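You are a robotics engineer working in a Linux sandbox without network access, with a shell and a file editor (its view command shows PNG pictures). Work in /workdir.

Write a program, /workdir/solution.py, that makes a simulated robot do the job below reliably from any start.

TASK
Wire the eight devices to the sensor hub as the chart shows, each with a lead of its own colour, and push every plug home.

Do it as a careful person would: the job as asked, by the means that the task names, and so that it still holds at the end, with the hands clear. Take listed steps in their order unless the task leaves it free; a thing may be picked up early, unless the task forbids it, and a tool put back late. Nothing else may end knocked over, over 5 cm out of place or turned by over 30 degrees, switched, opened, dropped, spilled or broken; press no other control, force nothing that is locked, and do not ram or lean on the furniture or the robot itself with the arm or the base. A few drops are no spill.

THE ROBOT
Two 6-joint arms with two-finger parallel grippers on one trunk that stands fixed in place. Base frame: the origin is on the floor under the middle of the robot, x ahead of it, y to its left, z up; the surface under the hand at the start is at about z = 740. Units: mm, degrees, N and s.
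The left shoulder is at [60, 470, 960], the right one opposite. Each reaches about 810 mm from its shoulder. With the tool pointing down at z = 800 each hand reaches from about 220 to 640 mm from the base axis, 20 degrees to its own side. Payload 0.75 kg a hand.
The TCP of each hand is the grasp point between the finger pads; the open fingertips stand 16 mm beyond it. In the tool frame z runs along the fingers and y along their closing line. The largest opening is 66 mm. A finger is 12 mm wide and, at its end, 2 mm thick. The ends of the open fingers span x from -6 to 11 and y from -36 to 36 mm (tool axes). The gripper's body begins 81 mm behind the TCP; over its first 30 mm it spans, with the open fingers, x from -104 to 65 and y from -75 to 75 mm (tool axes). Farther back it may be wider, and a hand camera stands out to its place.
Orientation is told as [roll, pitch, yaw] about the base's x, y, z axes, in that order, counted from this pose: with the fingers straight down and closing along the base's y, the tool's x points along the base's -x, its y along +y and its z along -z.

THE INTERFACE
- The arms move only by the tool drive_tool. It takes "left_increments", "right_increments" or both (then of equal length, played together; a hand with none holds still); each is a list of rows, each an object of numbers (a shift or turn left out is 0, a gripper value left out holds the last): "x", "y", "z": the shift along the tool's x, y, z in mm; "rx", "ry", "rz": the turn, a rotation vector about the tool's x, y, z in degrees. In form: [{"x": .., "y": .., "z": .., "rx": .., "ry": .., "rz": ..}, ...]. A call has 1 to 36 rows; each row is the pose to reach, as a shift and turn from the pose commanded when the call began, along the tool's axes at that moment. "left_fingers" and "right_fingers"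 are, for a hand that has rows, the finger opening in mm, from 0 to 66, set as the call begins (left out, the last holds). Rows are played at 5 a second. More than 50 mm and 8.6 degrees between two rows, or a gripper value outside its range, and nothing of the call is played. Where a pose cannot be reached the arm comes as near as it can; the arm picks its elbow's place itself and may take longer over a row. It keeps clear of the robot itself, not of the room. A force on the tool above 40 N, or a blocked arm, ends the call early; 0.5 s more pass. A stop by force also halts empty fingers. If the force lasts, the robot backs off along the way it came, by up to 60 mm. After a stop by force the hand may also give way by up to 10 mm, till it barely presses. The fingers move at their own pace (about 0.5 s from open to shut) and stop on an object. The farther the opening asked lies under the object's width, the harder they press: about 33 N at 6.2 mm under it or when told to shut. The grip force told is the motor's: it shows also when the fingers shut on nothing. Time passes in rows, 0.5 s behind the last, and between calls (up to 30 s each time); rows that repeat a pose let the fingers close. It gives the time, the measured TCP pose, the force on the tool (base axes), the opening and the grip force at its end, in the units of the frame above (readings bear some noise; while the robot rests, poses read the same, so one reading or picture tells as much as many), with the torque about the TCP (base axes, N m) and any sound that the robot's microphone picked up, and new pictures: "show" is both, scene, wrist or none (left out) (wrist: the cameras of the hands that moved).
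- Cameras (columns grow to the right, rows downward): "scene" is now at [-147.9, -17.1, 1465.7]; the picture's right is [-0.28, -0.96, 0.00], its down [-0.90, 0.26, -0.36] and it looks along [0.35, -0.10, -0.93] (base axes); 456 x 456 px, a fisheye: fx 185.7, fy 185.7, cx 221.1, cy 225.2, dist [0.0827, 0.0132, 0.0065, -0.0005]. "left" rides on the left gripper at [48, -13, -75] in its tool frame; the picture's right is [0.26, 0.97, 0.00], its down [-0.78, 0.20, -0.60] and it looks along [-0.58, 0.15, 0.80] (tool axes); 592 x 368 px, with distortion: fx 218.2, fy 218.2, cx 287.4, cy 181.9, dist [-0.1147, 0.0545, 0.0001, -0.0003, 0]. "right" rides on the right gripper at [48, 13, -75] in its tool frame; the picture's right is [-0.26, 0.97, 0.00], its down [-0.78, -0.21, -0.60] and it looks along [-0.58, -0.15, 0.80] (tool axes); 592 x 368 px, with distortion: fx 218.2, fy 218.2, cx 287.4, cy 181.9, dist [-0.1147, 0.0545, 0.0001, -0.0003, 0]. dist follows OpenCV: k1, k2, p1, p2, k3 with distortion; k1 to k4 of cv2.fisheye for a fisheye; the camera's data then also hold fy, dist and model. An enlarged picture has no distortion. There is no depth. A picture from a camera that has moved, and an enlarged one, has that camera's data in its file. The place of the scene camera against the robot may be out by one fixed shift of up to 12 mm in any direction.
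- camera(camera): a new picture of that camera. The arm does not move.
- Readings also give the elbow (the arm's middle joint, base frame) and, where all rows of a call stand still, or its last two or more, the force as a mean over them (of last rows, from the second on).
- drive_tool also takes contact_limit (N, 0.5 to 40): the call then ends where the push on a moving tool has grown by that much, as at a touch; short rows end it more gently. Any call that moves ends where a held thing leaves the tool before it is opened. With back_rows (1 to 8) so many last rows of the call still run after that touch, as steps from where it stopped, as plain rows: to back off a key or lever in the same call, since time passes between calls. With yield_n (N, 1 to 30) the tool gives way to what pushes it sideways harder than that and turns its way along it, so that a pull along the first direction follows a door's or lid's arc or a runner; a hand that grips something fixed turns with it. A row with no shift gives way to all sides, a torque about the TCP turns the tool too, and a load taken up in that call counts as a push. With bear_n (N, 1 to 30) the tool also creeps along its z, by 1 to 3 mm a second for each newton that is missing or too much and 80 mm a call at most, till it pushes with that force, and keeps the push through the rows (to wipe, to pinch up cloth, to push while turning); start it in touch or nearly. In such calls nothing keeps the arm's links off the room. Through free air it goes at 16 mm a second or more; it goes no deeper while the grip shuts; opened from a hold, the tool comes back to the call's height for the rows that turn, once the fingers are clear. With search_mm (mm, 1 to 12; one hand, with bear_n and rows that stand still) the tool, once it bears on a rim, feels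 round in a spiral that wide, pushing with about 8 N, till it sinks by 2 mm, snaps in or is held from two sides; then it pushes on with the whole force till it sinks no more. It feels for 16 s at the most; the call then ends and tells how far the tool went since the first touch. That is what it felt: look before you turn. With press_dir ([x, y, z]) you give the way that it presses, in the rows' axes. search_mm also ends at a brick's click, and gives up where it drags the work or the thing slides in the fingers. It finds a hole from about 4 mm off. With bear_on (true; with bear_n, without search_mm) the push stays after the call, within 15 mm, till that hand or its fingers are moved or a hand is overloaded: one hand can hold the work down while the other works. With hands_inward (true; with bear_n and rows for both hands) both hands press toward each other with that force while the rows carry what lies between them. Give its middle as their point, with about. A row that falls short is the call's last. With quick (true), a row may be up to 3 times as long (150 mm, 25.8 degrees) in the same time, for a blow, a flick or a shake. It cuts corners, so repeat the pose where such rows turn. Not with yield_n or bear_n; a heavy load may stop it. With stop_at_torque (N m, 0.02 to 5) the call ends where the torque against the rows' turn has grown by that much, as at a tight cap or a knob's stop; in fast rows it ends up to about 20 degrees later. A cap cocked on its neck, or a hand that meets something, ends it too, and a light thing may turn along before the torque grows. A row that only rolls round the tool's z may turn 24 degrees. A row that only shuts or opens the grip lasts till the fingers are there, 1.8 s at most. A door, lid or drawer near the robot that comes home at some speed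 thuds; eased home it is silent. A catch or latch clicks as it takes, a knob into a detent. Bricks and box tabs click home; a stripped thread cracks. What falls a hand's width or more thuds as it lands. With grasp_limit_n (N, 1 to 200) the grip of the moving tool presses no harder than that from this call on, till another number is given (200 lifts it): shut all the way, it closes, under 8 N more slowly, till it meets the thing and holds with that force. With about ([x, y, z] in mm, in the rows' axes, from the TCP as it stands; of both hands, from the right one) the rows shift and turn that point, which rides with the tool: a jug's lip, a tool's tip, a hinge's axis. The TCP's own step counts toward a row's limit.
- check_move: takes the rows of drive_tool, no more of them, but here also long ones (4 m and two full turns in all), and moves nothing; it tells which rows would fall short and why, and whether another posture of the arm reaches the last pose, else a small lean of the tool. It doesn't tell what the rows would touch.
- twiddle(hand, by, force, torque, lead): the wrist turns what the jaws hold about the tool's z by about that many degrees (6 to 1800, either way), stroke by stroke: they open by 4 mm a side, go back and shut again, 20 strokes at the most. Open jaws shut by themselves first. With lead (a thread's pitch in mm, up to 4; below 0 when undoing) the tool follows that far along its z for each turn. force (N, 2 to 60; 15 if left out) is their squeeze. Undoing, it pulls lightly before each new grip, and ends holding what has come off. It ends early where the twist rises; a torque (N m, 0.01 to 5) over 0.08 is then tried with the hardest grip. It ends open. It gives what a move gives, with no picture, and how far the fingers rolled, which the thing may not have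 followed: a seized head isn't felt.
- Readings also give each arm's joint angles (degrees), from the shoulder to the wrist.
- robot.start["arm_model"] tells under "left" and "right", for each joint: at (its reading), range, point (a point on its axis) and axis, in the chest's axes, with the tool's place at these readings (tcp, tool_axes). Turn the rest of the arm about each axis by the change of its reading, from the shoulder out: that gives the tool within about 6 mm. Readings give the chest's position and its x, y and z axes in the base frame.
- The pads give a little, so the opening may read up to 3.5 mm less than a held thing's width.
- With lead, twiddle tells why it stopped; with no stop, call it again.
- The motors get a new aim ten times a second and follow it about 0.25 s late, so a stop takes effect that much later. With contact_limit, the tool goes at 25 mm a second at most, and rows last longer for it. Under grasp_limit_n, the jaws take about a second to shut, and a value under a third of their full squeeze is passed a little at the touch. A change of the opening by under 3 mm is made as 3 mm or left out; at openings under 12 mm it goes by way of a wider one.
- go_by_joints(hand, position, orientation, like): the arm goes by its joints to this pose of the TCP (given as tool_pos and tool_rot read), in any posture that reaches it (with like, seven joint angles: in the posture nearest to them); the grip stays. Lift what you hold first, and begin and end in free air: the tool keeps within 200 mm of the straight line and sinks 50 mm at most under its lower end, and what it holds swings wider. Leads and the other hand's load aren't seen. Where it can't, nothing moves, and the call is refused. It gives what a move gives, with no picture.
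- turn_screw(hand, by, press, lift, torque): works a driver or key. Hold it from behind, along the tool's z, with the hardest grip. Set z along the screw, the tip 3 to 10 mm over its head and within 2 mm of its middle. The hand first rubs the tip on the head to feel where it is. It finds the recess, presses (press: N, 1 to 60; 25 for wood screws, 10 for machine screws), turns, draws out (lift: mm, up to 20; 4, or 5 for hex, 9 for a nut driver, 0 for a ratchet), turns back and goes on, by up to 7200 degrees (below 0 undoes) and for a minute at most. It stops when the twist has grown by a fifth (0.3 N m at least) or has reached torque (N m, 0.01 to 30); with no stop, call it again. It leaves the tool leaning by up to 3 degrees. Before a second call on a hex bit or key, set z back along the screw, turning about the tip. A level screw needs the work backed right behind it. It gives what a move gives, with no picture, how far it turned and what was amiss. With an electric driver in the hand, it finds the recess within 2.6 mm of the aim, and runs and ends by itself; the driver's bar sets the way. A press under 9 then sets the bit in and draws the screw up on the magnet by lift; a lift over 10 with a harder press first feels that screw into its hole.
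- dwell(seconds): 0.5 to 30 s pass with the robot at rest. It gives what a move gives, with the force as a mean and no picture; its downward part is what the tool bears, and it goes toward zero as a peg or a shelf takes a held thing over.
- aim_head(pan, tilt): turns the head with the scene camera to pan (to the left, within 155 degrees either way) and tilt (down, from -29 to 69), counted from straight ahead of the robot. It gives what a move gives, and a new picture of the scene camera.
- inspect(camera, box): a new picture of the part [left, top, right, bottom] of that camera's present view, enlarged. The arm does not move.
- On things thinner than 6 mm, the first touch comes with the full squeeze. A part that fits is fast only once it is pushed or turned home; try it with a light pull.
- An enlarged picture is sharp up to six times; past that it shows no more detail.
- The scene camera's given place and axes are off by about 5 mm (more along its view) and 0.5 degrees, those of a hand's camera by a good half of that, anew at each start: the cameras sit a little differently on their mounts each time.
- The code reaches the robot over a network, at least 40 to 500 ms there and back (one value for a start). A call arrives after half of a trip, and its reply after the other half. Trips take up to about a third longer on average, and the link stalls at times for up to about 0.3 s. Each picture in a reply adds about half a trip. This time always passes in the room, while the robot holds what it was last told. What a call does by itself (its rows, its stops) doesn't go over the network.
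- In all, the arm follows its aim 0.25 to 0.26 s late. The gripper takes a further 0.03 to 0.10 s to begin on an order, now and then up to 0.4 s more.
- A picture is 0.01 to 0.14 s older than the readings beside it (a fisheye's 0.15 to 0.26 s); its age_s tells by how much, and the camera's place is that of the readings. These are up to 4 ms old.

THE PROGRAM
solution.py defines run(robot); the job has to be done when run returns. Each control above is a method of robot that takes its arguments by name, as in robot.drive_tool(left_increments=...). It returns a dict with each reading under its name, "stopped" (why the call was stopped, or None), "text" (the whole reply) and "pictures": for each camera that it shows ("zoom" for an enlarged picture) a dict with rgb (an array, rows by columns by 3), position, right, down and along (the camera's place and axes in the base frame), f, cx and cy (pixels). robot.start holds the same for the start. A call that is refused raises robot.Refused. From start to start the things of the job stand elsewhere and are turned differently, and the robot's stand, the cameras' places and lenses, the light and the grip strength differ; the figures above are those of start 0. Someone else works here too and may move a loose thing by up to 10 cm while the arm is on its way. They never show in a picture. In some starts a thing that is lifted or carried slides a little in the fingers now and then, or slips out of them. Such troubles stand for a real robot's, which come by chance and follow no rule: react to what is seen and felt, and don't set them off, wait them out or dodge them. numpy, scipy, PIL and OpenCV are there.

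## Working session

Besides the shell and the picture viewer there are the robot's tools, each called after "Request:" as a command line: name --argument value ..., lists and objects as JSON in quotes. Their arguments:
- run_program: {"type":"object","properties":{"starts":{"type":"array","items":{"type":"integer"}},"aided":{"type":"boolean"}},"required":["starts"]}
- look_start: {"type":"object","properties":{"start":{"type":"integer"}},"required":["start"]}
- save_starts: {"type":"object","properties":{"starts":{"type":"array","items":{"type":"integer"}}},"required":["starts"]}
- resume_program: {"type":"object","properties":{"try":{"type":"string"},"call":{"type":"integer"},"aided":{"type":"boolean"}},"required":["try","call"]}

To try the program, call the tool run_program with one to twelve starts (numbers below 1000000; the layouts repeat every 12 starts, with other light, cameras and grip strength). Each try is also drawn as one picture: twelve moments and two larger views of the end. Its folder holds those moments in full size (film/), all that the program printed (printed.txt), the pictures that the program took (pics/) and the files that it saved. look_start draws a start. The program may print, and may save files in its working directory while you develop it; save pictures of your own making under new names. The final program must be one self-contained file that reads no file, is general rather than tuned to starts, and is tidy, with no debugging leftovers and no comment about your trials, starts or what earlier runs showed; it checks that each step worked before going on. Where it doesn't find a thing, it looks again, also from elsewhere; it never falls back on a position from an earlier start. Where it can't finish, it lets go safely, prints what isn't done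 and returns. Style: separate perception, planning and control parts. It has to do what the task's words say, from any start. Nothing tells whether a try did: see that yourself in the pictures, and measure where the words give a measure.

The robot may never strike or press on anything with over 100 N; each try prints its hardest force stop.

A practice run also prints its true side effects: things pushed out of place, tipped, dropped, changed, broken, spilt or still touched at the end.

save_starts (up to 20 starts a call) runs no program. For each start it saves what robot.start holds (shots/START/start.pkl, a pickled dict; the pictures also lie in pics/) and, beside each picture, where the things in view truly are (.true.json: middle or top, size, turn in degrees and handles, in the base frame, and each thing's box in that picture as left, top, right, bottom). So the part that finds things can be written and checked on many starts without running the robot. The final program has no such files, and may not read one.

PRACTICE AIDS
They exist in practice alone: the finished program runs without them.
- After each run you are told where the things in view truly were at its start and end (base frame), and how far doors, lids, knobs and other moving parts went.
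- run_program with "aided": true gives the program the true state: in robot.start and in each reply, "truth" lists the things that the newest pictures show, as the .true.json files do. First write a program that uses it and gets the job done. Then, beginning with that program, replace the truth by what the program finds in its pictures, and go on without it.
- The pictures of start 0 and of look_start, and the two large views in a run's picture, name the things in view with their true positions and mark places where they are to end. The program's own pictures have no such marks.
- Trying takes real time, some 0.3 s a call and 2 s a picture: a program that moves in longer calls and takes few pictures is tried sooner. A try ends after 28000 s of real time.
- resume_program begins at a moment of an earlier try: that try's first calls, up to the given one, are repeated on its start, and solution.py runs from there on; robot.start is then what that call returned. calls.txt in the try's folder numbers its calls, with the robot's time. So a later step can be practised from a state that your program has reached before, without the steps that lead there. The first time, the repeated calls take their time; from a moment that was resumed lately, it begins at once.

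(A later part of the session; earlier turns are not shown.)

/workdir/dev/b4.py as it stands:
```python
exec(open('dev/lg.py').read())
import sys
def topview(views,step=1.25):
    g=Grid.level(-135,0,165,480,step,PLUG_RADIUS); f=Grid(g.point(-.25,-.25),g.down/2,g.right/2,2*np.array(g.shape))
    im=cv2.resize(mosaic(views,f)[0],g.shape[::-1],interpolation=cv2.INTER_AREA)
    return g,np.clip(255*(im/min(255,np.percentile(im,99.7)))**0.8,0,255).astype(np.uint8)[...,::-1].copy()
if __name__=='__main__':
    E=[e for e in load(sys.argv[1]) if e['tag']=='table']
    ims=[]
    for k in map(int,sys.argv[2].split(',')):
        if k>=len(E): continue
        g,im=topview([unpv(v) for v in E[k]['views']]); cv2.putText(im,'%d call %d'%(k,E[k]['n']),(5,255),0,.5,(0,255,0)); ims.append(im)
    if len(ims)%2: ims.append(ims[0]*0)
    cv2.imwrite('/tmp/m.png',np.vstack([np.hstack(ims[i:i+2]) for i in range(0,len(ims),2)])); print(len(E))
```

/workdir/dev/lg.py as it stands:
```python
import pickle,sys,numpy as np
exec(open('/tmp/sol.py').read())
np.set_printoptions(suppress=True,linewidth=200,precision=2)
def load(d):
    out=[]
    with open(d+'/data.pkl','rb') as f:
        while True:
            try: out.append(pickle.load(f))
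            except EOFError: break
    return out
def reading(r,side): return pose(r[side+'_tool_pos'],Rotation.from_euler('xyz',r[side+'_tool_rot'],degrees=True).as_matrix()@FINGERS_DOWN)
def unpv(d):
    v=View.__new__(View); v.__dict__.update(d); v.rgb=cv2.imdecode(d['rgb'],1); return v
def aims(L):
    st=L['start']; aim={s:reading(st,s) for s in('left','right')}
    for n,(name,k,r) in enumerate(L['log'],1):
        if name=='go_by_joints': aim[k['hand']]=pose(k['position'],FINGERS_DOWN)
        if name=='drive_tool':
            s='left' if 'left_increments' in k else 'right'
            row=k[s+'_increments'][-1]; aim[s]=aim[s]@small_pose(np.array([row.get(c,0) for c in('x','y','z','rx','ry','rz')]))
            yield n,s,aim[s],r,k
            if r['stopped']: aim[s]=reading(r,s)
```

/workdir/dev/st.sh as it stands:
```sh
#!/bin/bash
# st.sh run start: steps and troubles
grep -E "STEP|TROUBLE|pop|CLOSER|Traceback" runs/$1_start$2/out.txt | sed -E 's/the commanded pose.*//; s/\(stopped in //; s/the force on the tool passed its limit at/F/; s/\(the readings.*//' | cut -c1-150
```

View /tmp/m.png

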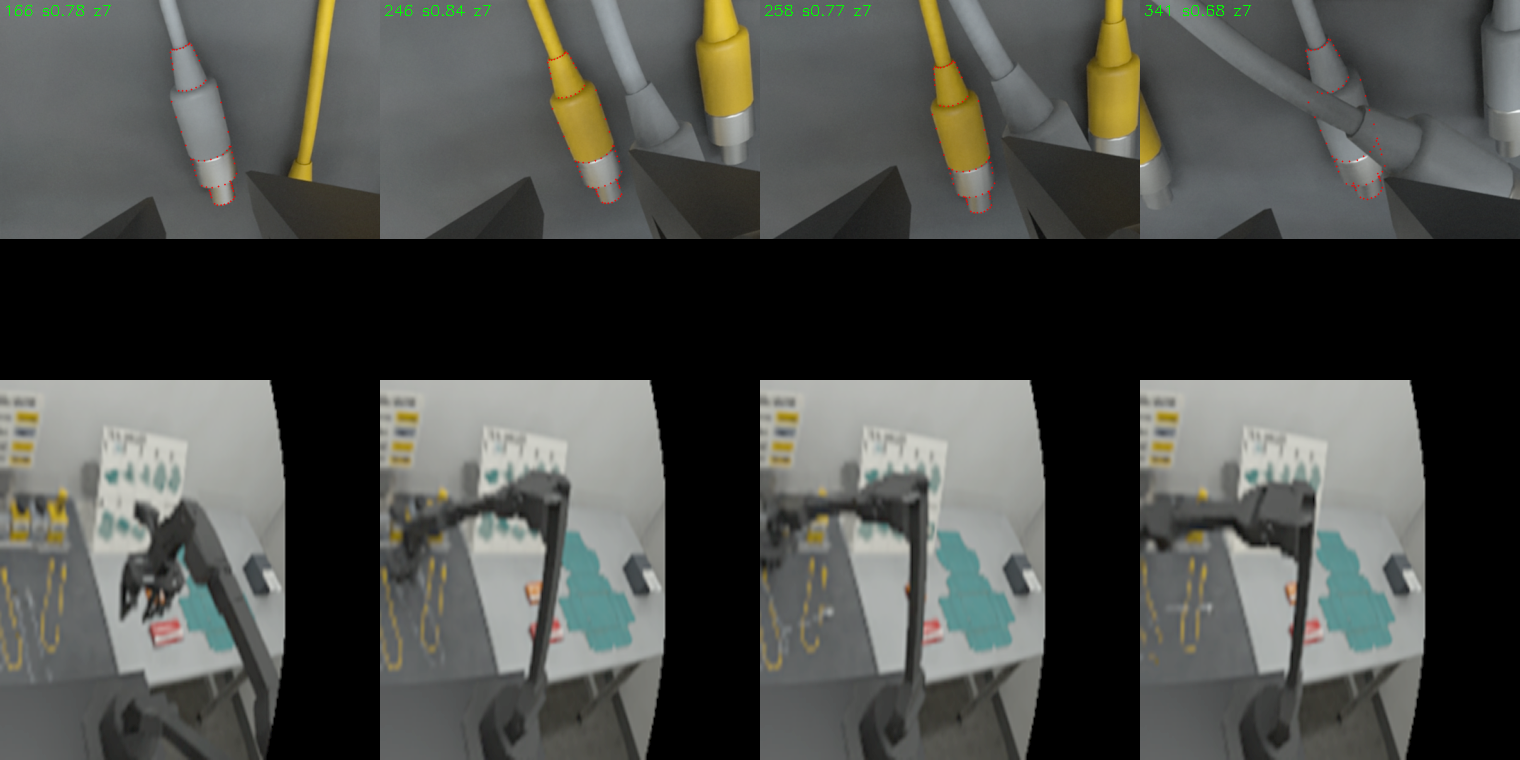

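```bash
cd /workdir && dev/st.sh 018 28 | cut -c1-125; python dev/b4.py runs/018_start28 0,1,2,3,4,5,6,7,8,9
```

```text
48 64s STEP 1 left (-114,380,7 h20 s0.89) -> (-120,412,7 h29 s1.00) spot 0 lean 10 roll 0/0 hazard 0.0 cost 0.0
64 88s STEP 1 left (-90,344,7 h19 s0.87) -> (-100,376,7 h26 s1.00) spot 0 lean 10 roll 0/0 hazard 0.0 cost 0.0
80 112s STEP 2 left (-93,308,7 h19 s0.80) -> (-100,340,7 h11 s1.00) spot 0 lean 10 roll 0/0 hazard 0.0 cost 0.0
96 136s STEP 2 left (-96,257,7 h-22 s0.82) -> (-80,316,7 h-0 s1.00) spot 0 lean 10 roll 0/0 hazard 0.0 cost 0.0
112 161s STEP 2 left (-48,280,7 h-10 s0.81) -> (-80,320,7 h5 s1.00) spot 0 lean 26 roll 0/0 hazard 0.0 cost 0.9
114 169s TROUBLE a plug is not where it was seen
121 176s STEP 2 left (-26,113,7 h-54 s0.76) -> (-120,336,7 h35 s1.00) spot 0 lean 34 roll 0/0 hazard 0.0 cost 1.9
123 185s TROUBLE a plug is not where it was seen
130 192s STEP 2 left (-52,58,7 h-80 s0.79) -> (-110,340,7 h35 s1.00) spot 0 lean 26 roll 0/0 hazard 0.0 cost 0.8
134 204s TROUBLE the fingers landed on something
141 211s STEP 2 left (-52,58,7 h-80 s0.79) -> (-110,340,7 h35 s1.00) spot -9 lean 18 roll 0/0 hazard 0.0 cost 1.7
146 224s TROUBLE the fingers landed on something
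153 231s STEP 2 left (-52,59,7 h-81 s0.80) -> (-110,340,7 h35 s1.00) spot -22 lean 18 roll 0/0 hazard 0.0 cost 1.8
158 244s TROUBLE the fingers landed on something
165 251s STEP 2 left (-52,59,7 h-81 s0.80) -> (-110,340,7 h35 s1.00) spot -44 lean 18 roll 0/0 hazard 0.0 cost 2.3
170 263s TROUBLE the fingers landed on something
177 270s STEP 7 right (-62,-244,7 h11 s0.83) -> (-90,-344,7 h-19 s1.00) spot 0 lean 18 roll 0/0 hazard 0.0 cost 0.1
193 296s STEP 7 right (-58,-204,7 h9 s0.78) -> (-90,-304,7 h-26 s1.00) spot 0 lean 18 roll 0/0 hazard 0.0 cost 0.1
209 322s STEP 3 left (-123,176,7 h-19 s0.86) -> (-130,272,7 h13 s1.00) spot 0 lean 10 roll 0/0 hazard 0.0 cost 0.0
225 348s STEP 3 left (-114,142,7 h-11 s0.84) -> (-180,236,7 h23 s1.00) spot 0 lean 10 roll 0/0 hazard 0.0 cost 0.0
241 374s STEP 3 left (-152,257,7 h-1 s0.79) -> (-130,272,7 h1 s1.00) spot -56 lean 10 roll 0/0 hazard 0.0 cost 2.5
257 400s STEP 6 right (-96,-142,7 h-11 s0.85) -> (-90,-272,7 h-35 s1.00) spot 0 lean 10 roll 0/0 hazard 0.0 cost 0.0
273 426s STEP 6 right (-58,-229,7 h-19 s0.89) -> (-90,-272,7 h-26 s1.00) spot 0 lean 18 roll 0/0 hazard 0.0 cost 0.1
275 436s TROUBLE a plug is not where it was seen
282 443s STEP 6 right (-34,-112,7 h22 s0.78) -> (-90,-272,7 h-27 s1.00) spot -43 lean 10 roll 0/0 hazard 0.0 cost 2.2
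298 471s STEP 6 right (-57,-98,7 h12 s0.80) -> (-90,-236,7 h-32 s1.00) spot 0 lean 18 roll 0/0 hazard 0.0 cost 0.1
314 497s STEP 4 left (-140,72,7 h-20 s0.86) -> 195.0 spot 0 lean 25 roll 0/0 hazard 0.0 cost 0.0
337 531s STEP 4 left (-140,42,7 h-60 s0.77) -> 126.0 spot 0 lean 25 roll 0/0 hazard 0.0 cost 0.1
360 567s STEP 5 right (-69,-24,7 h-0 s0.78) -> -195.0 spot 0 lean 25 roll 0/0 hazard 0.0 cost 0.0
383 603s STEP 5 right (-68,12,7 h30 s0.77) -> 54.0 spot 0 lean 28 roll 0/35 hazard 0.0 cost 2.9
407 642s STEP 6 right (-80,-241,7 h-22 s0.84) -> -126.0 spot 0 lean 25 roll 0/0 hazard 0.0 cost 0.0
430 676s STEP 6 right (-88,-277,7 h-38 s0.82) -> -265.0 spot 0 lean 25 roll 0/0 hazard 0.0 cost 0.0
453 711s STEP 3 left (-130,262,7 h10 s0.86) -> (-200,236,7 h0 s1.00) spot -44 lean 10 roll 0/0 hazard 0.1 cost 2.3
469 736s STEP 3 left (-196,238,7 h2 s0.86) -> -18.0 spot 0 lean 28 roll 0/-35 hazard 0.3 cost 3.9
491 773s STEP 3 left (-165,244,7 h50 s0.90) -> 265.0 spot 0 lean 25 roll 0/0 hazard 2.9 cost 2.9
514 808s STEP 7 right (-76,-312,7 h-22 s0.76) -> -54.0 spot 0 lean 25 roll 0/8 hazard 1.4 cost 1.6
538 844s STEP 7 right (-62,-304,7 h-41 s0.86) -> -335.0 spot 0 lean 25 roll 0/0 hazard 0.0 cost 0.0
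562 880s STEP 8 right (-129,-364,7 h-19 s0.85) -> -90.0 spot 0 lean 25 roll 0/0 hazard 0.0 cost 0.0
585 916s STEP 8 right (-110,-385,7 h-69 s0.87) -> -405.0 spot 0 lean 22 roll 0/0 hazard 0.0 cost 0.1
608 952s STEP 1 left (-98,382,7 h30 s0.90) -> 90.0 spot 0 lean 28 roll 0/-8 hazard 0.0 cost 0.4
630 986s STEP 1 left (-87,386,7 h69 s0.87) -> 405.0 spot 0 lean 25 roll 0/0 hazard 0.0 cost 0.0
656 1025s STEP 2 left (-52,384,7 h81 s0.66) -> 18.0 spot 0 lean 28 roll 0/-29 hazard 0.0 cost 1.8
660 1036s TROUBLE the fingers landed on something
667 1043s STEP 2 left (-52,384,7 h81 s0.66) -> 18.0 spot 0 lean 28 roll 0/-29 hazard 2.0 cost 3.8
671 1053s TROUBLE the fingers landed on something
678 1060s STEP 2 left (-52,384,7 h81 s0.66) -> 18.0 spot 0 lean 28 roll 0/-29 hazard 4.0 cost 5.8
682 1070s TROUBLE the fingers landed on something
689 1077s STEP 2 left (-52,384,7 h81 s0.66) -> (-170,304,7 h35 s1.00) spot -22 lean 10 roll 0/0 hazard 0.0 cost 1.6
692 1086s TROUBLE the left arm was stopped row 3 (left hand): F 41 N 
700 1094s STEP 2 left (-52,384,7 h81 s0.66) -> (-170,304,7 h35 s1.00) spot -44 lean 10 roll 0/0 hazard 0.0 cost 2.2
705 1105s TROUBLE the fingers landed on something
712 1112s STEP 2 left (-52,384,7 h81 s0.65) -> (-170,304,7 h35 s1.00) spot -56 lean 10 roll 0/0 hazard 0.0 cost 2.5
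717 1123s TROUBLE the fingers landed on something
41
```

View /tmp/m.png

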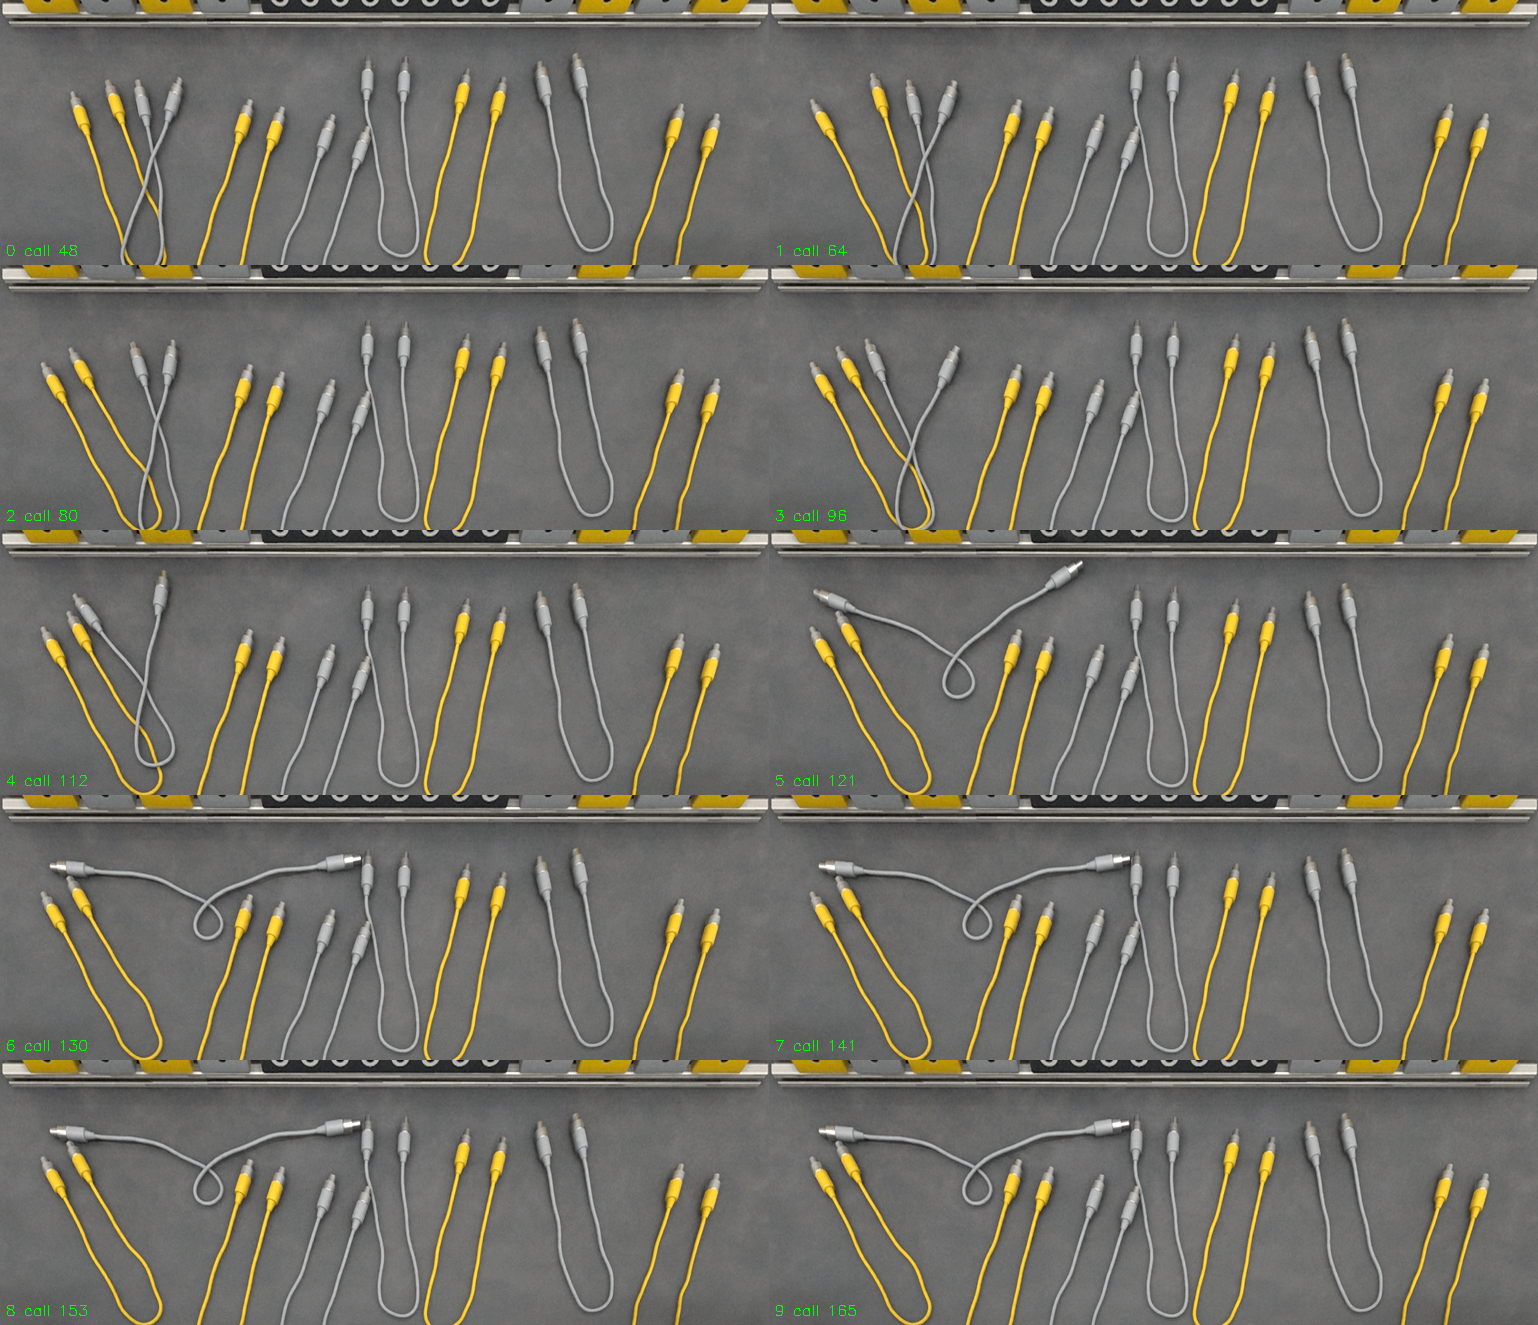

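```bash
cd /workdir; wc -l src/*; ls dev runs | head -100; cat src/00_head.py src/10_geometry.py src/15_arm.py
```

```text
   47 src/00_head.py
  183 src/10_geometry.py
  103 src/15_arm.py
  173 src/20_rack.py
  338 src/25_leads.py
  148 src/28_close.py
  237 src/30_plan.py
  393 src/40_control.py
  126 src/50_job.py
 1748 total
dev:
a1.py
a10.py
a2.py
a3.py
a4.py
a5.py
a6.py
a7.py
a8.py
a9.py
b1.py
b2.py
b3.py
b4.py
b5.py
b6.py
b7.py
base.py
c1.py
c2.py
c3.py
c4.py
c5.py
cam.py
ctl.py
draw.py
e1.py
e2.py
kin.py
lg.py
mk.sh
mock.py
mock2.py
mont.py
rec.py
show.py
src_v1
st.sh
t1.py
t2.py
t3.py
t4.py
t5.py
t6.py
t7.py
t8.py
t9.py
v1.py

runs:
002_start1
003_start0
004_start0
004_start1
004_start10
004_start11
004_start2
004_start3
004_start4
004_start5
004_start6
004_start7
004_start8
004_start9
005_start0
006_start0
007_start0
008_start0
009_start0
010_start0
011_start0
012_start0
013_start0
014_start0
015_start13
015_start14
015_start15
015_start16
016_start17
017_start18
017_start19
017_start20
017_start21
017_start22
017_start23
017_start24
017_start25
018_start26
018_start27
018_start28
018_start29
018_start30
018_start31
018_start32
018_start33
"""Wires the eight devices to the sensor hub as the chart shows.

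Lengths are in mm, angles in degrees, poses are 4x4 matrices. Unless said otherwise,
places are in the rack frame, which the head camera finds anew in every run: its origin
lies on the table under the middle of the rack's face, x points into the rack, z up.
"""
import contextlib
import copy
import itertools
import math
from dataclasses import dataclass, replace

import cv2
import numpy as np
from scipy import ndimage
from scipy.optimize import least_squares, linear_sum_assignment
from scipy.spatial import cKDTree
from scipy.spatial.transform import Rotation

# Dimensions of the equipment.
TABLE_Z = 740.0
SOCKET_Z = 42.0
DEVICE_Y = (405.0, 335.0, 265.0, 195.0, -195.0, -265.0, -335.0, -405.0)
PORT_Y = tuple(126.0 - 36.0 * k for k in range(8))
HOLE_RADIUS = 5.05
RING_RADIUS = 10.5

# A plug's outline as (place along its axis from the middle, radius); the tip is last.
PLUG_OUTLINE = np.array([(-27.5, 3.0), (-16.6, 5.1), (-16.5, 6.0), (-15.0, 7.45), (6.3, 7.45),
                         (6.5, 7.2), (17.5, 7.2), (17.6, 4.3), (27.5, 4.3)])
PLUG_HALF = 27.5
PLUG_RADIUS = 7.45
SEAT_DEPTH = 10.0
CABLE_RADIUS = 2.2
CABLE_LENGTH = 408.0

X, Y, Z = np.eye(3)


class Trouble(Exception):
    """A step did not work out."""


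class NoPlug(Trouble):
    """A close look did not show the plug that was expected."""


# ======================================================================================
# Geometry
# ======================================================================================

def turn(vector):
    """Rotation matrix of a rotation vector in degrees."""
    return cv2.Rodrigues(np.radians(np.asarray(vector, float)))[0]


def turn_vector(matrix):
    return Rotation.from_matrix(matrix).as_rotvec(degrees=True)


def pose(position=(0, 0, 0), rotation=np.eye(3)):
    result = np.eye(4)
    result[:3, :3], result[:3, 3] = rotation, position
    return result


def small_pose(values):
    """Pose of three shifts and a rotation vector."""
    return pose(values[:3], turn(values[3:6]))


def inverse(frame):
    return pose(-frame[:3, :3].T @ frame[:3, 3], frame[:3, :3].T)


def apply(frame, points):
    return np.asarray(points, float) @ frame[:3, :3].T + frame[:3, 3]


def shifted(frame, shift):
    return pose(frame[:3, 3] + shift, frame[:3, :3])


def difference(goal, frame):
    """Shift and rotation vector that lead from a pose to the goal."""
    return np.r_[goal[:3, 3] - frame[:3, 3], turn_vector(goal[:3, :3] @ frame[:3, :3].T)]


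def unit(vectors):
    return vectors / np.maximum(np.linalg.norm(vectors, axis=-1, keepdims=True), 1e-9)


def wrap(angle):
    return (angle + 180.0) % 360.0 - 180.0


def direction(heading):
    angle = np.radians(heading)
    return np.stack([np.cos(angle), np.sin(angle), 0.0 * angle], -1)


def heading_of(vectors):
    return np.degrees(np.arctan2(vectors[..., 1], vectors[..., 0]))


FINGERS_DOWN = np.diag([-1.0, 1.0, -1.0])


def tool_rotation(heading=0.0, lean=0.0, roll=0.0):
    """Fingers down, leaning towards the heading and rolled about it."""
    return turn(heading * Z) @ turn(roll * X) @ turn(-lean * Y) @ FINGERS_DOWN


class Grid:
    """A raster on a plane: pixel (row, column) lies at corner + row * down + column * right."""

    def __init__(self, corner, down, right, shape):
        self.corner, self.down, self.right = (np.array(v, float) for v in (corner, down, right))
        self.shape = tuple(int(round(n)) for n in shape)

    @classmethod
    def upright(cls, y, z, half_width, half_height, step, x=0.0):
        """On a plane parallel to the rack's face, as seen from the robot."""
        return cls((x, y + half_width, z + half_height), -step * Z, -step * Y,
                   (2 * half_height / step + 1, 2 * half_width / step + 1))

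    @classmethod
    def level(cls, x, y, half_depth, half_width, step, z):
        """On a level plane, as seen from above."""
        return cls((x + half_depth, y + half_width, z), -step * X, -step * Y,
                   (2 * half_depth / step + 1, 2 * half_width / step + 1))

    def point(self, row, column):
        return self.corner + np.multiply.outer(row, self.down) + np.multiply.outer(column, self.right)

    def points(self):
        return self.point(*np.indices(self.shape))

    def pixel(self, points):
        offset = np.asarray(points) - self.corner
        return tuple(offset @ axis / (axis @ axis) for axis in (self.down, self.right))


class View:
    """A picture with the lens and the pose of its camera."""

    def __init__(self, picture):
        self.rgb = np.asarray(picture['rgb'])
        self.focal = np.array([picture['f'], picture.get('fy', picture['f'])], float)
        self.centre = np.array([picture['cx'], picture['cy']], float)
        self.model, self.dist = picture.get('model'), picture.get('dist')
        axes = np.array([picture['right'], picture['down'], picture['along']], float).T
        self.pose = pose(picture['position'], Rotation.from_matrix(axes).as_matrix())

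    @property
    def eye(self):
        return self.pose[:3, 3]

    def moved(self, frame):
        view = copy.copy(self)
        view.pose = frame @ self.pose
        return view

    def project(self, points):
        local = apply(inverse(self.pose), points)
        flat = local[..., :2] / np.maximum(local[..., 2:], 1e-3)
        square = (flat ** 2).sum(-1, keepdims=True)
        if self.model == 'fisheye':
            angle = np.arctan(np.sqrt(square))
            bent = angle * np.polyval([*self.dist[3::-1], 1.0], angle ** 2)
            flat = unit(flat) * bent
        elif self.dist is not None:
            k1, k2, p1, p2, k3 = self.dist
            square = np.minimum(square, 4.0)
            skew = np.array([p2, p1])
            flat = flat * (np.polyval([k3, k2, k1, 1.0], square) + 2 * flat @ skew[:, None]) + square * skew
        return flat * self.focal + self.centre

    def rays(self, pixels):
        """Directions of sight in an enlarged picture, which has no distortion."""
        flat = (np.asarray(pixels, float) - self.centre) / self.focal
        return unit(np.concatenate([flat, np.ones_like(flat[..., :1])], -1) @ self.pose[:3, :3].T)

    def contains(self, pixels, margin=2):
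        return ((pixels > margin) & (pixels < np.array(self.rgb.shape[1::-1]) - 1 - margin)).all(-1)

    def sample(self, points):
        """Colours at a raster of points, and which of them are in the picture."""
        pixels = self.project(points).astype(np.float32)
        return cv2.remap(self.rgb, pixels, None, cv2.INTER_CUBIC), self.contains(pixels)


def mosaic(views, grid):
    """The pictures laid onto a grid, later ones on top, and which part of it they cover."""
    points = grid.points()
    image, seen = np.zeros(grid.shape + (3,), np.uint8), np.zeros(grid.shape, bool)
    for view in views:
        colours, inside = view.sample(points)
        image[inside] = colours[inside]
        seen |= inside
    return image, seen


def peak(scores):
    """Row and column of the maximum to a fraction of a pixel, and its score (0 at the border)."""
    row, column = np.unravel_index(scores.argmax(), scores.shape)
    if not (0 < row < scores.shape[0] - 1 and 0 < column < scores.shape[1] - 1):
        return row, column, 0.0

    def vertex(before, top, after):
        return (after - before) / (2 * (2 * top - before - after) + 1e-9)

    return (row + vertex(*scores[row - 1:row + 2, column]),
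            column + vertex(*scores[row, column - 1:column + 2]), float(scores[row, column]))


def tone(image):
    """Brightness, compressed so that dark and light parts show alike contrast."""
    return np.sqrt(0.3 * image.max(-1) + 0.7 * image.min(-1) + 4.0).astype(np.float32)


def yellowness(colours):
    red, green, blue = np.moveaxis(np.asarray(colours, np.float32), -1, 0)
    return (np.minimum(red, 1.3 * green) - blue) / (red + 10.0)


def colour_name(colours):
    return 'yellow' if np.median(yellowness(colours)) > 0.4 else 'grey'


class Kinematics:
    """An arm's six joints as its readings tell them, in the base frame."""

    def __init__(self, model, chest):
        self.used = [j for j, axis in enumerate(model['axis']) if np.any(axis)]
        self.home, self.limits = (np.array(model[key], float)[self.used] for key in ('at', 'range'))
        self.points = apply(chest, np.array(model['point'])[self.used])
        self.axes = unit(np.array(model['axis'], float)[self.used]) @ chest[:3, :3].T
        axes = Rotation.from_matrix(np.array(model['tool_axes']).T).as_matrix()
        self.tool = chest @ pose(model['tcp'], axes)

    def chain(self, joints):
        """The tool's pose, and a point and the axis of each joint."""
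        frame, points, axes = np.eye(4), [], []
        for point, axis, angle in zip(self.points, self.axes, joints - self.home):
            points.append(apply(frame, point))
            axes.append(frame[:3, :3] @ axis)
            rotation = turn(axis * angle)
            frame = frame @ pose(point - rotation @ point, rotation)
        return frame @ self.tool, np.array(points), np.array(axes)

    def forward(self, joints):
        return self.chain(joints)[0]

    def jacobian(self, joints):
        """Shift and turn of the tool for a degree of each joint."""
        tool, points, axes = self.chain(joints)
        return np.c_[np.radians(np.cross(axes, tool[:3, 3] - points)), axes].T

    def solve(self, goal, joints):
        """The joint angles near the given ones that reach the goal, or None."""
        for _ in range(80):
            step = np.linalg.solve(self.jacobian(joints), difference(goal, self.forward(joints)))
            largest = np.abs(step).max()
            joints = joints + step * min(1.0, 10.0 / max(largest, 1e-9))
            if largest < 1e-3:
                return joints
        return None

    def loads(self, joints):
        """The lever with which the weight beyond each joint turns it, as a part of the upper arm's length."""
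        tool, points, axes = self.chain(joints)
        hand = apply(tool, (0, 0, -110))
        middles = np.array([hand, (points[2] + hand) / 2, (points[3] + hand) / 2, hand, hand, hand])
        return (np.cross(middles - points, -Z) * axes).sum(1) / np.linalg.norm(self.points[2] - self.points[1])


class Calibration:
    """Where a hand truly is in the rack frame for given joint readings.

    The readings are out by an offset and a sag of each joint. These, the camera's seat on
    the hand and the place of the base are fitted to what the hand's camera sees of the rack.
    """
    SPREAD = np.r_[[2.0] * 6, [1.0] * 6, [3.0] * 3, [0.3] * 3, 12, 12, 1.0, 0.1, 0.1, 1.0]

    def __init__(self, kinematics, base, mount):
        self.kinematics, self.given_base, self.given_mount = kinematics, base, mount
        self.sights = []
        self._set(np.zeros(len(self.SPREAD)))

    def _set(self, values):
        self.values, self.offset, self.sag = values, values[:6], values[6:12]
        self.mount = self.given_mount @ small_pose(values[12:18])
        self.base = small_pose(values[18:]) @ self.given_base

    def _errors(self, joints):
        return self.offset + self.sag * self.kinematics.loads(joints)

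    def tool(self, joints):
        return self.base @ self.kinematics.forward(joints + self._errors(joints))

    def joints(self, tool, near):
        """The joint readings at which the hand has this true pose, or None."""
        true = self.kinematics.solve(inverse(self.base) @ tool, near + self._errors(near))
        return None if true is None else true - self._errors(true - self._errors(true))

    def posture(self, tool):
        """For a tool pose: the reach from shoulder to wrist, the wrist's bend, its downward part and its twist."""
        _, shoulder, elbow, _, wrist, _ = self.kinematics.points
        upper, lower = np.linalg.norm(elbow - shoulder), np.linalg.norm(wrist - elbow)
        span = apply(tool @ inverse(self.kinematics.tool), wrist) - apply(self.base, shoulder)
        reach, outward = np.linalg.norm(span), unit(span)
        up = unit(Z - outward * outward[2])
        cos = min((lower ** 2 + reach ** 2 - upper ** 2) / (2 * lower * reach), 1.0)
        sin = math.sqrt(1 - cos ** 2)
        along, below = tool[:3, 2] @ (cos * outward - sin * up), tool[:3, 2] @ (-sin * outward - cos * up)
        twist = heading_of(np.cross(tool[:3, 1], Z)) - heading_of(span)
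        return reach, math.degrees(math.acos(along)), math.degrees(math.atan2(below, along)), twist

    def place(self, view, joints):
        """The view of the hand's camera at these joint readings, in the rack frame."""
        given = self.kinematics.forward(joints) @ self.given_mount
        return view.moved(self.tool(joints) @ self.mount @ inverse(given))

    def fit(self):
        def errors(values):
            self._set(values)
            misses = [(self.place(v, q).project(p) - uv).ravel() / 0.6 for v, q, p, uv in self.sights]
            return np.concatenate(misses + [values / self.SPREAD])

        self._set(least_squares(errors, self.values, loss='soft_l1', x_scale=self.SPREAD).x)
```

```bash
cd /workdir; cat src/30_plan.py
```

```text
# ======================================================================================
# Planning
# ======================================================================================

OPENING = 22.0
HAND_POINTS = np.array([(across * (6.5 + 0.33 * t), side * (OPENING / 2 + out * (2 + 0.3 * t)), 16 - t)
                        for t in range(0, 71, 5) for across in (-1, -0.5, 0, 0.5, 1) for side in (-1, 1) for out in (0, 1)]
                       + [(x, side * 21, z) for x, z in ((-97, -90), (65, -70)) for side in (-1, 1)])


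def backed(tool, distance):
    """The pose so far back along the fingers."""
    return shifted(tool, -distance * tool[:3, 2])


def holding(held, tip, roll):
    """The tool's pose at which a held plug, given in the tool frame, points into the rack with its tip at this point."""
    rotation = tool_rotation(0, math.degrees(math.atan2(held.axis[2], -held.axis[0])), roll)
    return pose(tip - rotation @ held.at(PLUG_HALF), rotation)


@dataclass
class Grip:
    """Which arm takes a plug, at which spot of the plug's frame, and how its fingers lean and roll."""
    arm: object
    spot: np.ndarray
    lean: float
    roll: float
    socket_roll: float = 0.0
    hazard: float = 0.0
    cost: float = 0.0

    @property
    def overhang(self):
        """How far the plug's middle is from the fingers."""
        return np.linalg.norm(self.spot[:2, 3])

    def held(self):
        """Where a plug that is taken by its middle will sit in the tool frame."""
        lean = math.radians(self.lean)
        rotation = tool_rotation(0, self.lean)
        height = 16 * math.cos(lean) + 10 * math.sin(lean) + 0.24 * abs(self.roll) - PLUG_RADIUS
        return Plug(np.array([height * math.tan(lean) + 1.5, 0, -height]) @ rotation, X @ rotation)

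    def on(self, plug):
        """The tool's pose for taking this plug from the table."""
        return plug.frame @ self.spot @ holding(self.held(), (PLUG_HALF, 0, PLUG_RADIUS), self.roll)


@dataclass
class Step:
    """A plug is to be seated in a socket, or else to be laid at a better place."""
    lead: Lead
    plug: Plug
    grip: Grip
    socket: float = None
    place: Plug = None


def strain(arm, tool, longest):
    """How awkward a pose is: a stretched arm is imprecise and a straight wrist is singular."""
    reach, bend, side, twist = arm.calibration.posture(tool)
    if reach > longest or bend < 7 or bend > 105 or (side < -1 and bend < 20) or abs(twist) > 160:
        return np.inf
    return (max(reach - longest + 50, 0) / 22) ** 2 + (max(17 - bend, 0) / 4) ** 2 + (max(-side, 0) / 3) ** 2


def hazard(tool, clutter):
    """How likely open fingers at this pose are to catch a cable or to hit a plug or the rack."""
    hand = apply(tool, HAND_POINTS)
    if (((hand[:, 0] > -6) & (hand[:, 2] < 100)) | ((hand[:, 0] > 8) & (hand[:, 2] < 160))).any():
        return np.inf
    along = np.linspace(-PLUG_HALF, PLUG_HALF - 1, 19)
    gap = min([(np.linalg.norm(hand[:, None] - plug.at(along), axis=2) - plug_radius(along)).min()
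               for plug in clutter.seated if np.linalg.norm(plug.centre - tool[:3, 3]) < 90], default=2)
    points, weights = clutter.around(tool[:3, 3], 50)
    x, y, z = apply(inverse(tool), points).T
    outside = np.maximum(np.abs(x) - 7 - 0.25 * (16 - z), np.abs(y) - OPENING / 2 - 3)
    caught = np.sort(np.clip(1 - outside / 5, 0, 1) * weights)[-4:].sum() / 4
    return np.inf if gap < -1 else 8 * caught + 3 * max(2 - gap, 0)


def assign_links(leads, links):
    """Gives each link the lead of its colour that lies in the same order from left to right."""
    for colour in {link.colour for link in links}:
        mine = sorted((lead for lead in leads if lead.colour == colour), key=lambda lead: sum(p.centre[1] for p in lead.plugs))
        for lead, link in zip(mine, sorted((link for link in links if link.colour == colour), key=lambda link: link.device)):
            lead.link = link


def open_ends(lead):
    """(plug, socket) for each end of a lead that is still to be seated, such that the cable gets no loop."""
    taken = [plug.socket for plug in lead.seated()]
    sockets = sorted(y for y in (lead.link.device, lead.link.port) if y not in taken)
    plugs = sorted(lead.loose(), key=lambda plug: plug.centre[1])
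    if len(plugs) == 2 and lead.cable is not None:
        headings = np.r_[180, heading_of(-plugs[0].axis), heading_of(np.diff(lead.course(plugs[0]), axis=0)), plugs[1].heading, 0]
        if wrap(np.diff(headings)).sum() > 0:
            plugs.reverse()
    return list(zip(plugs, sockets))


def lane(link, socket):
    """Where a plug waits for its socket: beside the place at which the cables of the inner devices hang."""
    return link.device + math.copysign(1, link.device) * (7 if socket == link.device else -30)


def intrusion(plug, lane_y, links):
    """How far a plug lies inside the stretch that the cables of these links will hang over, or short of its lane."""
    y = plug.centre[1]
    depths = [min(y - min(link.device, link.port), max(link.device, link.port) - y) + 40 for link in links]
    depths += [abs(lane_y) - y * np.sign(lane_y) for link in links if link.device * lane_y > 0]
    return max(depths + [0])


class Planner:
    """Chooses the next step.

    A wired cable hangs over the table, where fingers that reach for a plug would catch it.
    So the inner devices are wired first, and the other leads are laid aside before that.
    """
    PATIENCE, MOST_FAILURES, MOST_SHIFTS = 4, 12, 8

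    def __init__(self, arms, leads):
        self.arms, self.leads = arms, leads
        self.setbacks = []

    def queue(self):
        """The unfinished leads in the order in which they are to be wired."""
        def rank(lead):
            return lead.failures // self.PATIENCE, abs(lead.link.device), abs(lead.link.device - lead.link.port)

        return sorted((lead for lead in self.leads if lead.loose() and lead.failures < self.MOST_FAILURES), key=rank)

    def next_step(self, table):
        """What to do next for the first lead of the queue, or None if none of its plugs can be taken."""
        queue = self.queue()
        for count in range(len(queue) - 1, 0, -1):
            step = self._make_room(queue[count], [lead.link for lead in queue[:count]], table)
            if step:
                return step
        lead = queue[0]
        for plug, socket in sorted(open_ends(lead), key=lambda end: -abs(end[0].centre[1] - end[1])):
            step = plug.score and self._advance(lead, plug, socket, Clutter(table, self.leads, plug))
            if step:
                return step
        return None

    def _make_room(self, lead, links, table):
        """The step that lays a plug of this lead out of the way of the links, if there is need for it."""
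        for plug, socket in sorted(open_ends(lead), key=lambda end: end[1] != lead.link.device):
            y = lane(lead.link, socket)
            if plug.score and lead.shifts < self.MOST_SHIFTS and intrusion(plug, y, links) > 12:
                step = self._shift(lead, plug, socket, Clutter(table, self.leads, plug))
                if step and intrusion(step.place, y, links) < intrusion(plug, y, links) - 9:
                    return step
        return None

    def _advance(self, lead, plug, socket, clutter):
        """Seats the plug, unless it is safer to fetch it out into the open first."""
        wiring, allowed = self._wiring(lead, plug, socket, clutter), 2.5 + 0.3 * lead.shifts
        if wiring and wiring.grip.hazard < allowed:
            return wiring
        shift = self._shift(lead, plug, socket, clutter)
        return wiring if wiring and (not shift or wiring.grip.hazard < shift.grip.hazard + allowed) else shift

    def _grips(self, plug, spot, leans, clutter):
        """The ways in which a plug can be taken at a spot."""
        for arm, lean, roll in itertools.product(self.arms, leans, (0, 8)):
            grip = Grip(arm, spot, lean, -arm.sign * roll)
            tool = grip.on(plug)
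            grip.cost = strain(arm, tool, 586) + (roll / 6) ** 2
            if np.isfinite(grip.cost):
                grip.hazard = hazard(tool, clutter) + 2 * count_near(self.setbacks, (plug.frame @ spot)[:3, 3])
                grip.cost += grip.hazard
            if np.isfinite(grip.cost):
                yield grip

    def _wiring(self, lead, plug, socket, clutter):
        """The best way for one arm both to take the plug and to seat it, or None."""
        options = []
        for grip in self._grips(plug, np.eye(4), (16, 19, 22, 25, 28, 32, 36), clutter):
            for roll in -grip.arm.sign * np.array([0, 8, 16, 23, 29, 35]):
                tool = holding(grip.held(), socket_point(socket) + SEAT_DEPTH * X, roll)
                cost = grip.cost + strain(grip.arm, tool, 570) + (roll / 25) ** 2 + ((grip.lean - 24) / 8) ** 2
                options.append(replace(grip, socket_roll=roll, cost=cost))
        best = min((grip for grip in options if np.isfinite(grip.cost)), key=lambda grip: grip.cost, default=None)
        return best and Step(lead, plug, best, socket=socket)

    def _shift(self, lead, plug, socket, clutter):
        """The best way to take a plug, if need be by its cable, and to lay it at a free place, or None."""
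        course = lead.course(plug)
        spots = [pose(along * X) for along in (0, 11, -9, -22)]
        spots += [inverse(plug.frame) @ pose((*course[k, :2], -1.5), turn(heading_of(course[k - 2] - course[k + 2]) * Z))
                  for k in (3, 6, 10, 15, 20) if k + 2 < len(course)]
        grips = [replace(grip, cost=grip.cost + math.sqrt(grip.overhang) / 3 + ((grip.lean - 12) / 16) ** 2)
                 for spot in spots for grip in self._grips(plug, spot, (0, 10, 18, 26, 34), clutter)]
        places = self._places(lead, plug, lane(lead.link, socket), clutter)
        options = [(grip.cost + cost + strain(grip.arm, grip.on(place), 586), Step(lead, plug, grip, place=place))
                   for arm in self.arms for grip in sorted((g for g in grips if g.arm is arm), key=lambda g: g.cost)[:4]
                   for cost, place in places]
        return min((option for option in options if np.isfinite(option[0])), key=lambda option: option[0], default=(0, None))[1]

    @staticmethod
    def _places(lead, plug, y, clutter):
        """(cost, place) for the freest places near a lane that suit the cable, the best of each strip of the table."""
        centres = np.moveaxis(np.mgrid[-270:-79:10, -448:449:4, PLUG_RADIUS:PLUG_RADIUS + 1], 0, -1).reshape(-1, 3)
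        course = lead.course(plug)
        bight = course[45] if len(course) > 45 else plug.centre - 200 * X
        axes = direction(np.clip(heading_of(centres - bight), -35, 35))
        gaps = clutter.clearance(centres + np.multiply.outer(np.arange(-28, 21, 8), axes)).min(0)
        slack = np.linalg.norm(plug.centre - bight) - np.linalg.norm(centres - bight, axis=1)
        costs = ((np.maximum(21 - gaps, 0) / 3) ** 2 + np.abs(centres[:, 1] - y) / 10 + ((centres[:, 0] + 125) / 55) ** 2
                 + np.maximum(slack, 0) / 40 + 3 * (np.linalg.norm(centres - plug.centre, axis=1) < 15))
        for anchor in lead.seated():
            span = np.linalg.norm(centres - PLUG_HALF * axes - anchor.at(-PLUG_HALF), axis=1)
            costs[span > CABLE_LENGTH - 70] = np.inf
        order = np.argsort(costs)
        best = order[np.unique(centres[order, 1] // 64, return_index=True)[1]]
        return [(costs[k], Plug(centres[k], axes[k])) for k in best]


class HoleSearch:
    """Where a hole may lie, relative to where it seems to be, after tries that missed it."""

    def __init__(self):
        self.offsets = np.moveaxis(np.mgrid[-4:4.1:0.2, -4:4.1:0.2], 0, -1)
        self.belief = (1 + ((self.offsets / (1.3, 1.8)) ** 2).sum(-1)) ** -2

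    def missed(self, offset):
        self.belief *= 1 - 0.85 * np.exp(-((self.offsets - offset) ** 2).sum(-1) ** 2)

    def best(self):
        chance = ndimage.gaussian_filter(self.belief, 3.5)
        return self.offsets[np.unravel_index(chance.argmax(), chance.shape)]
```

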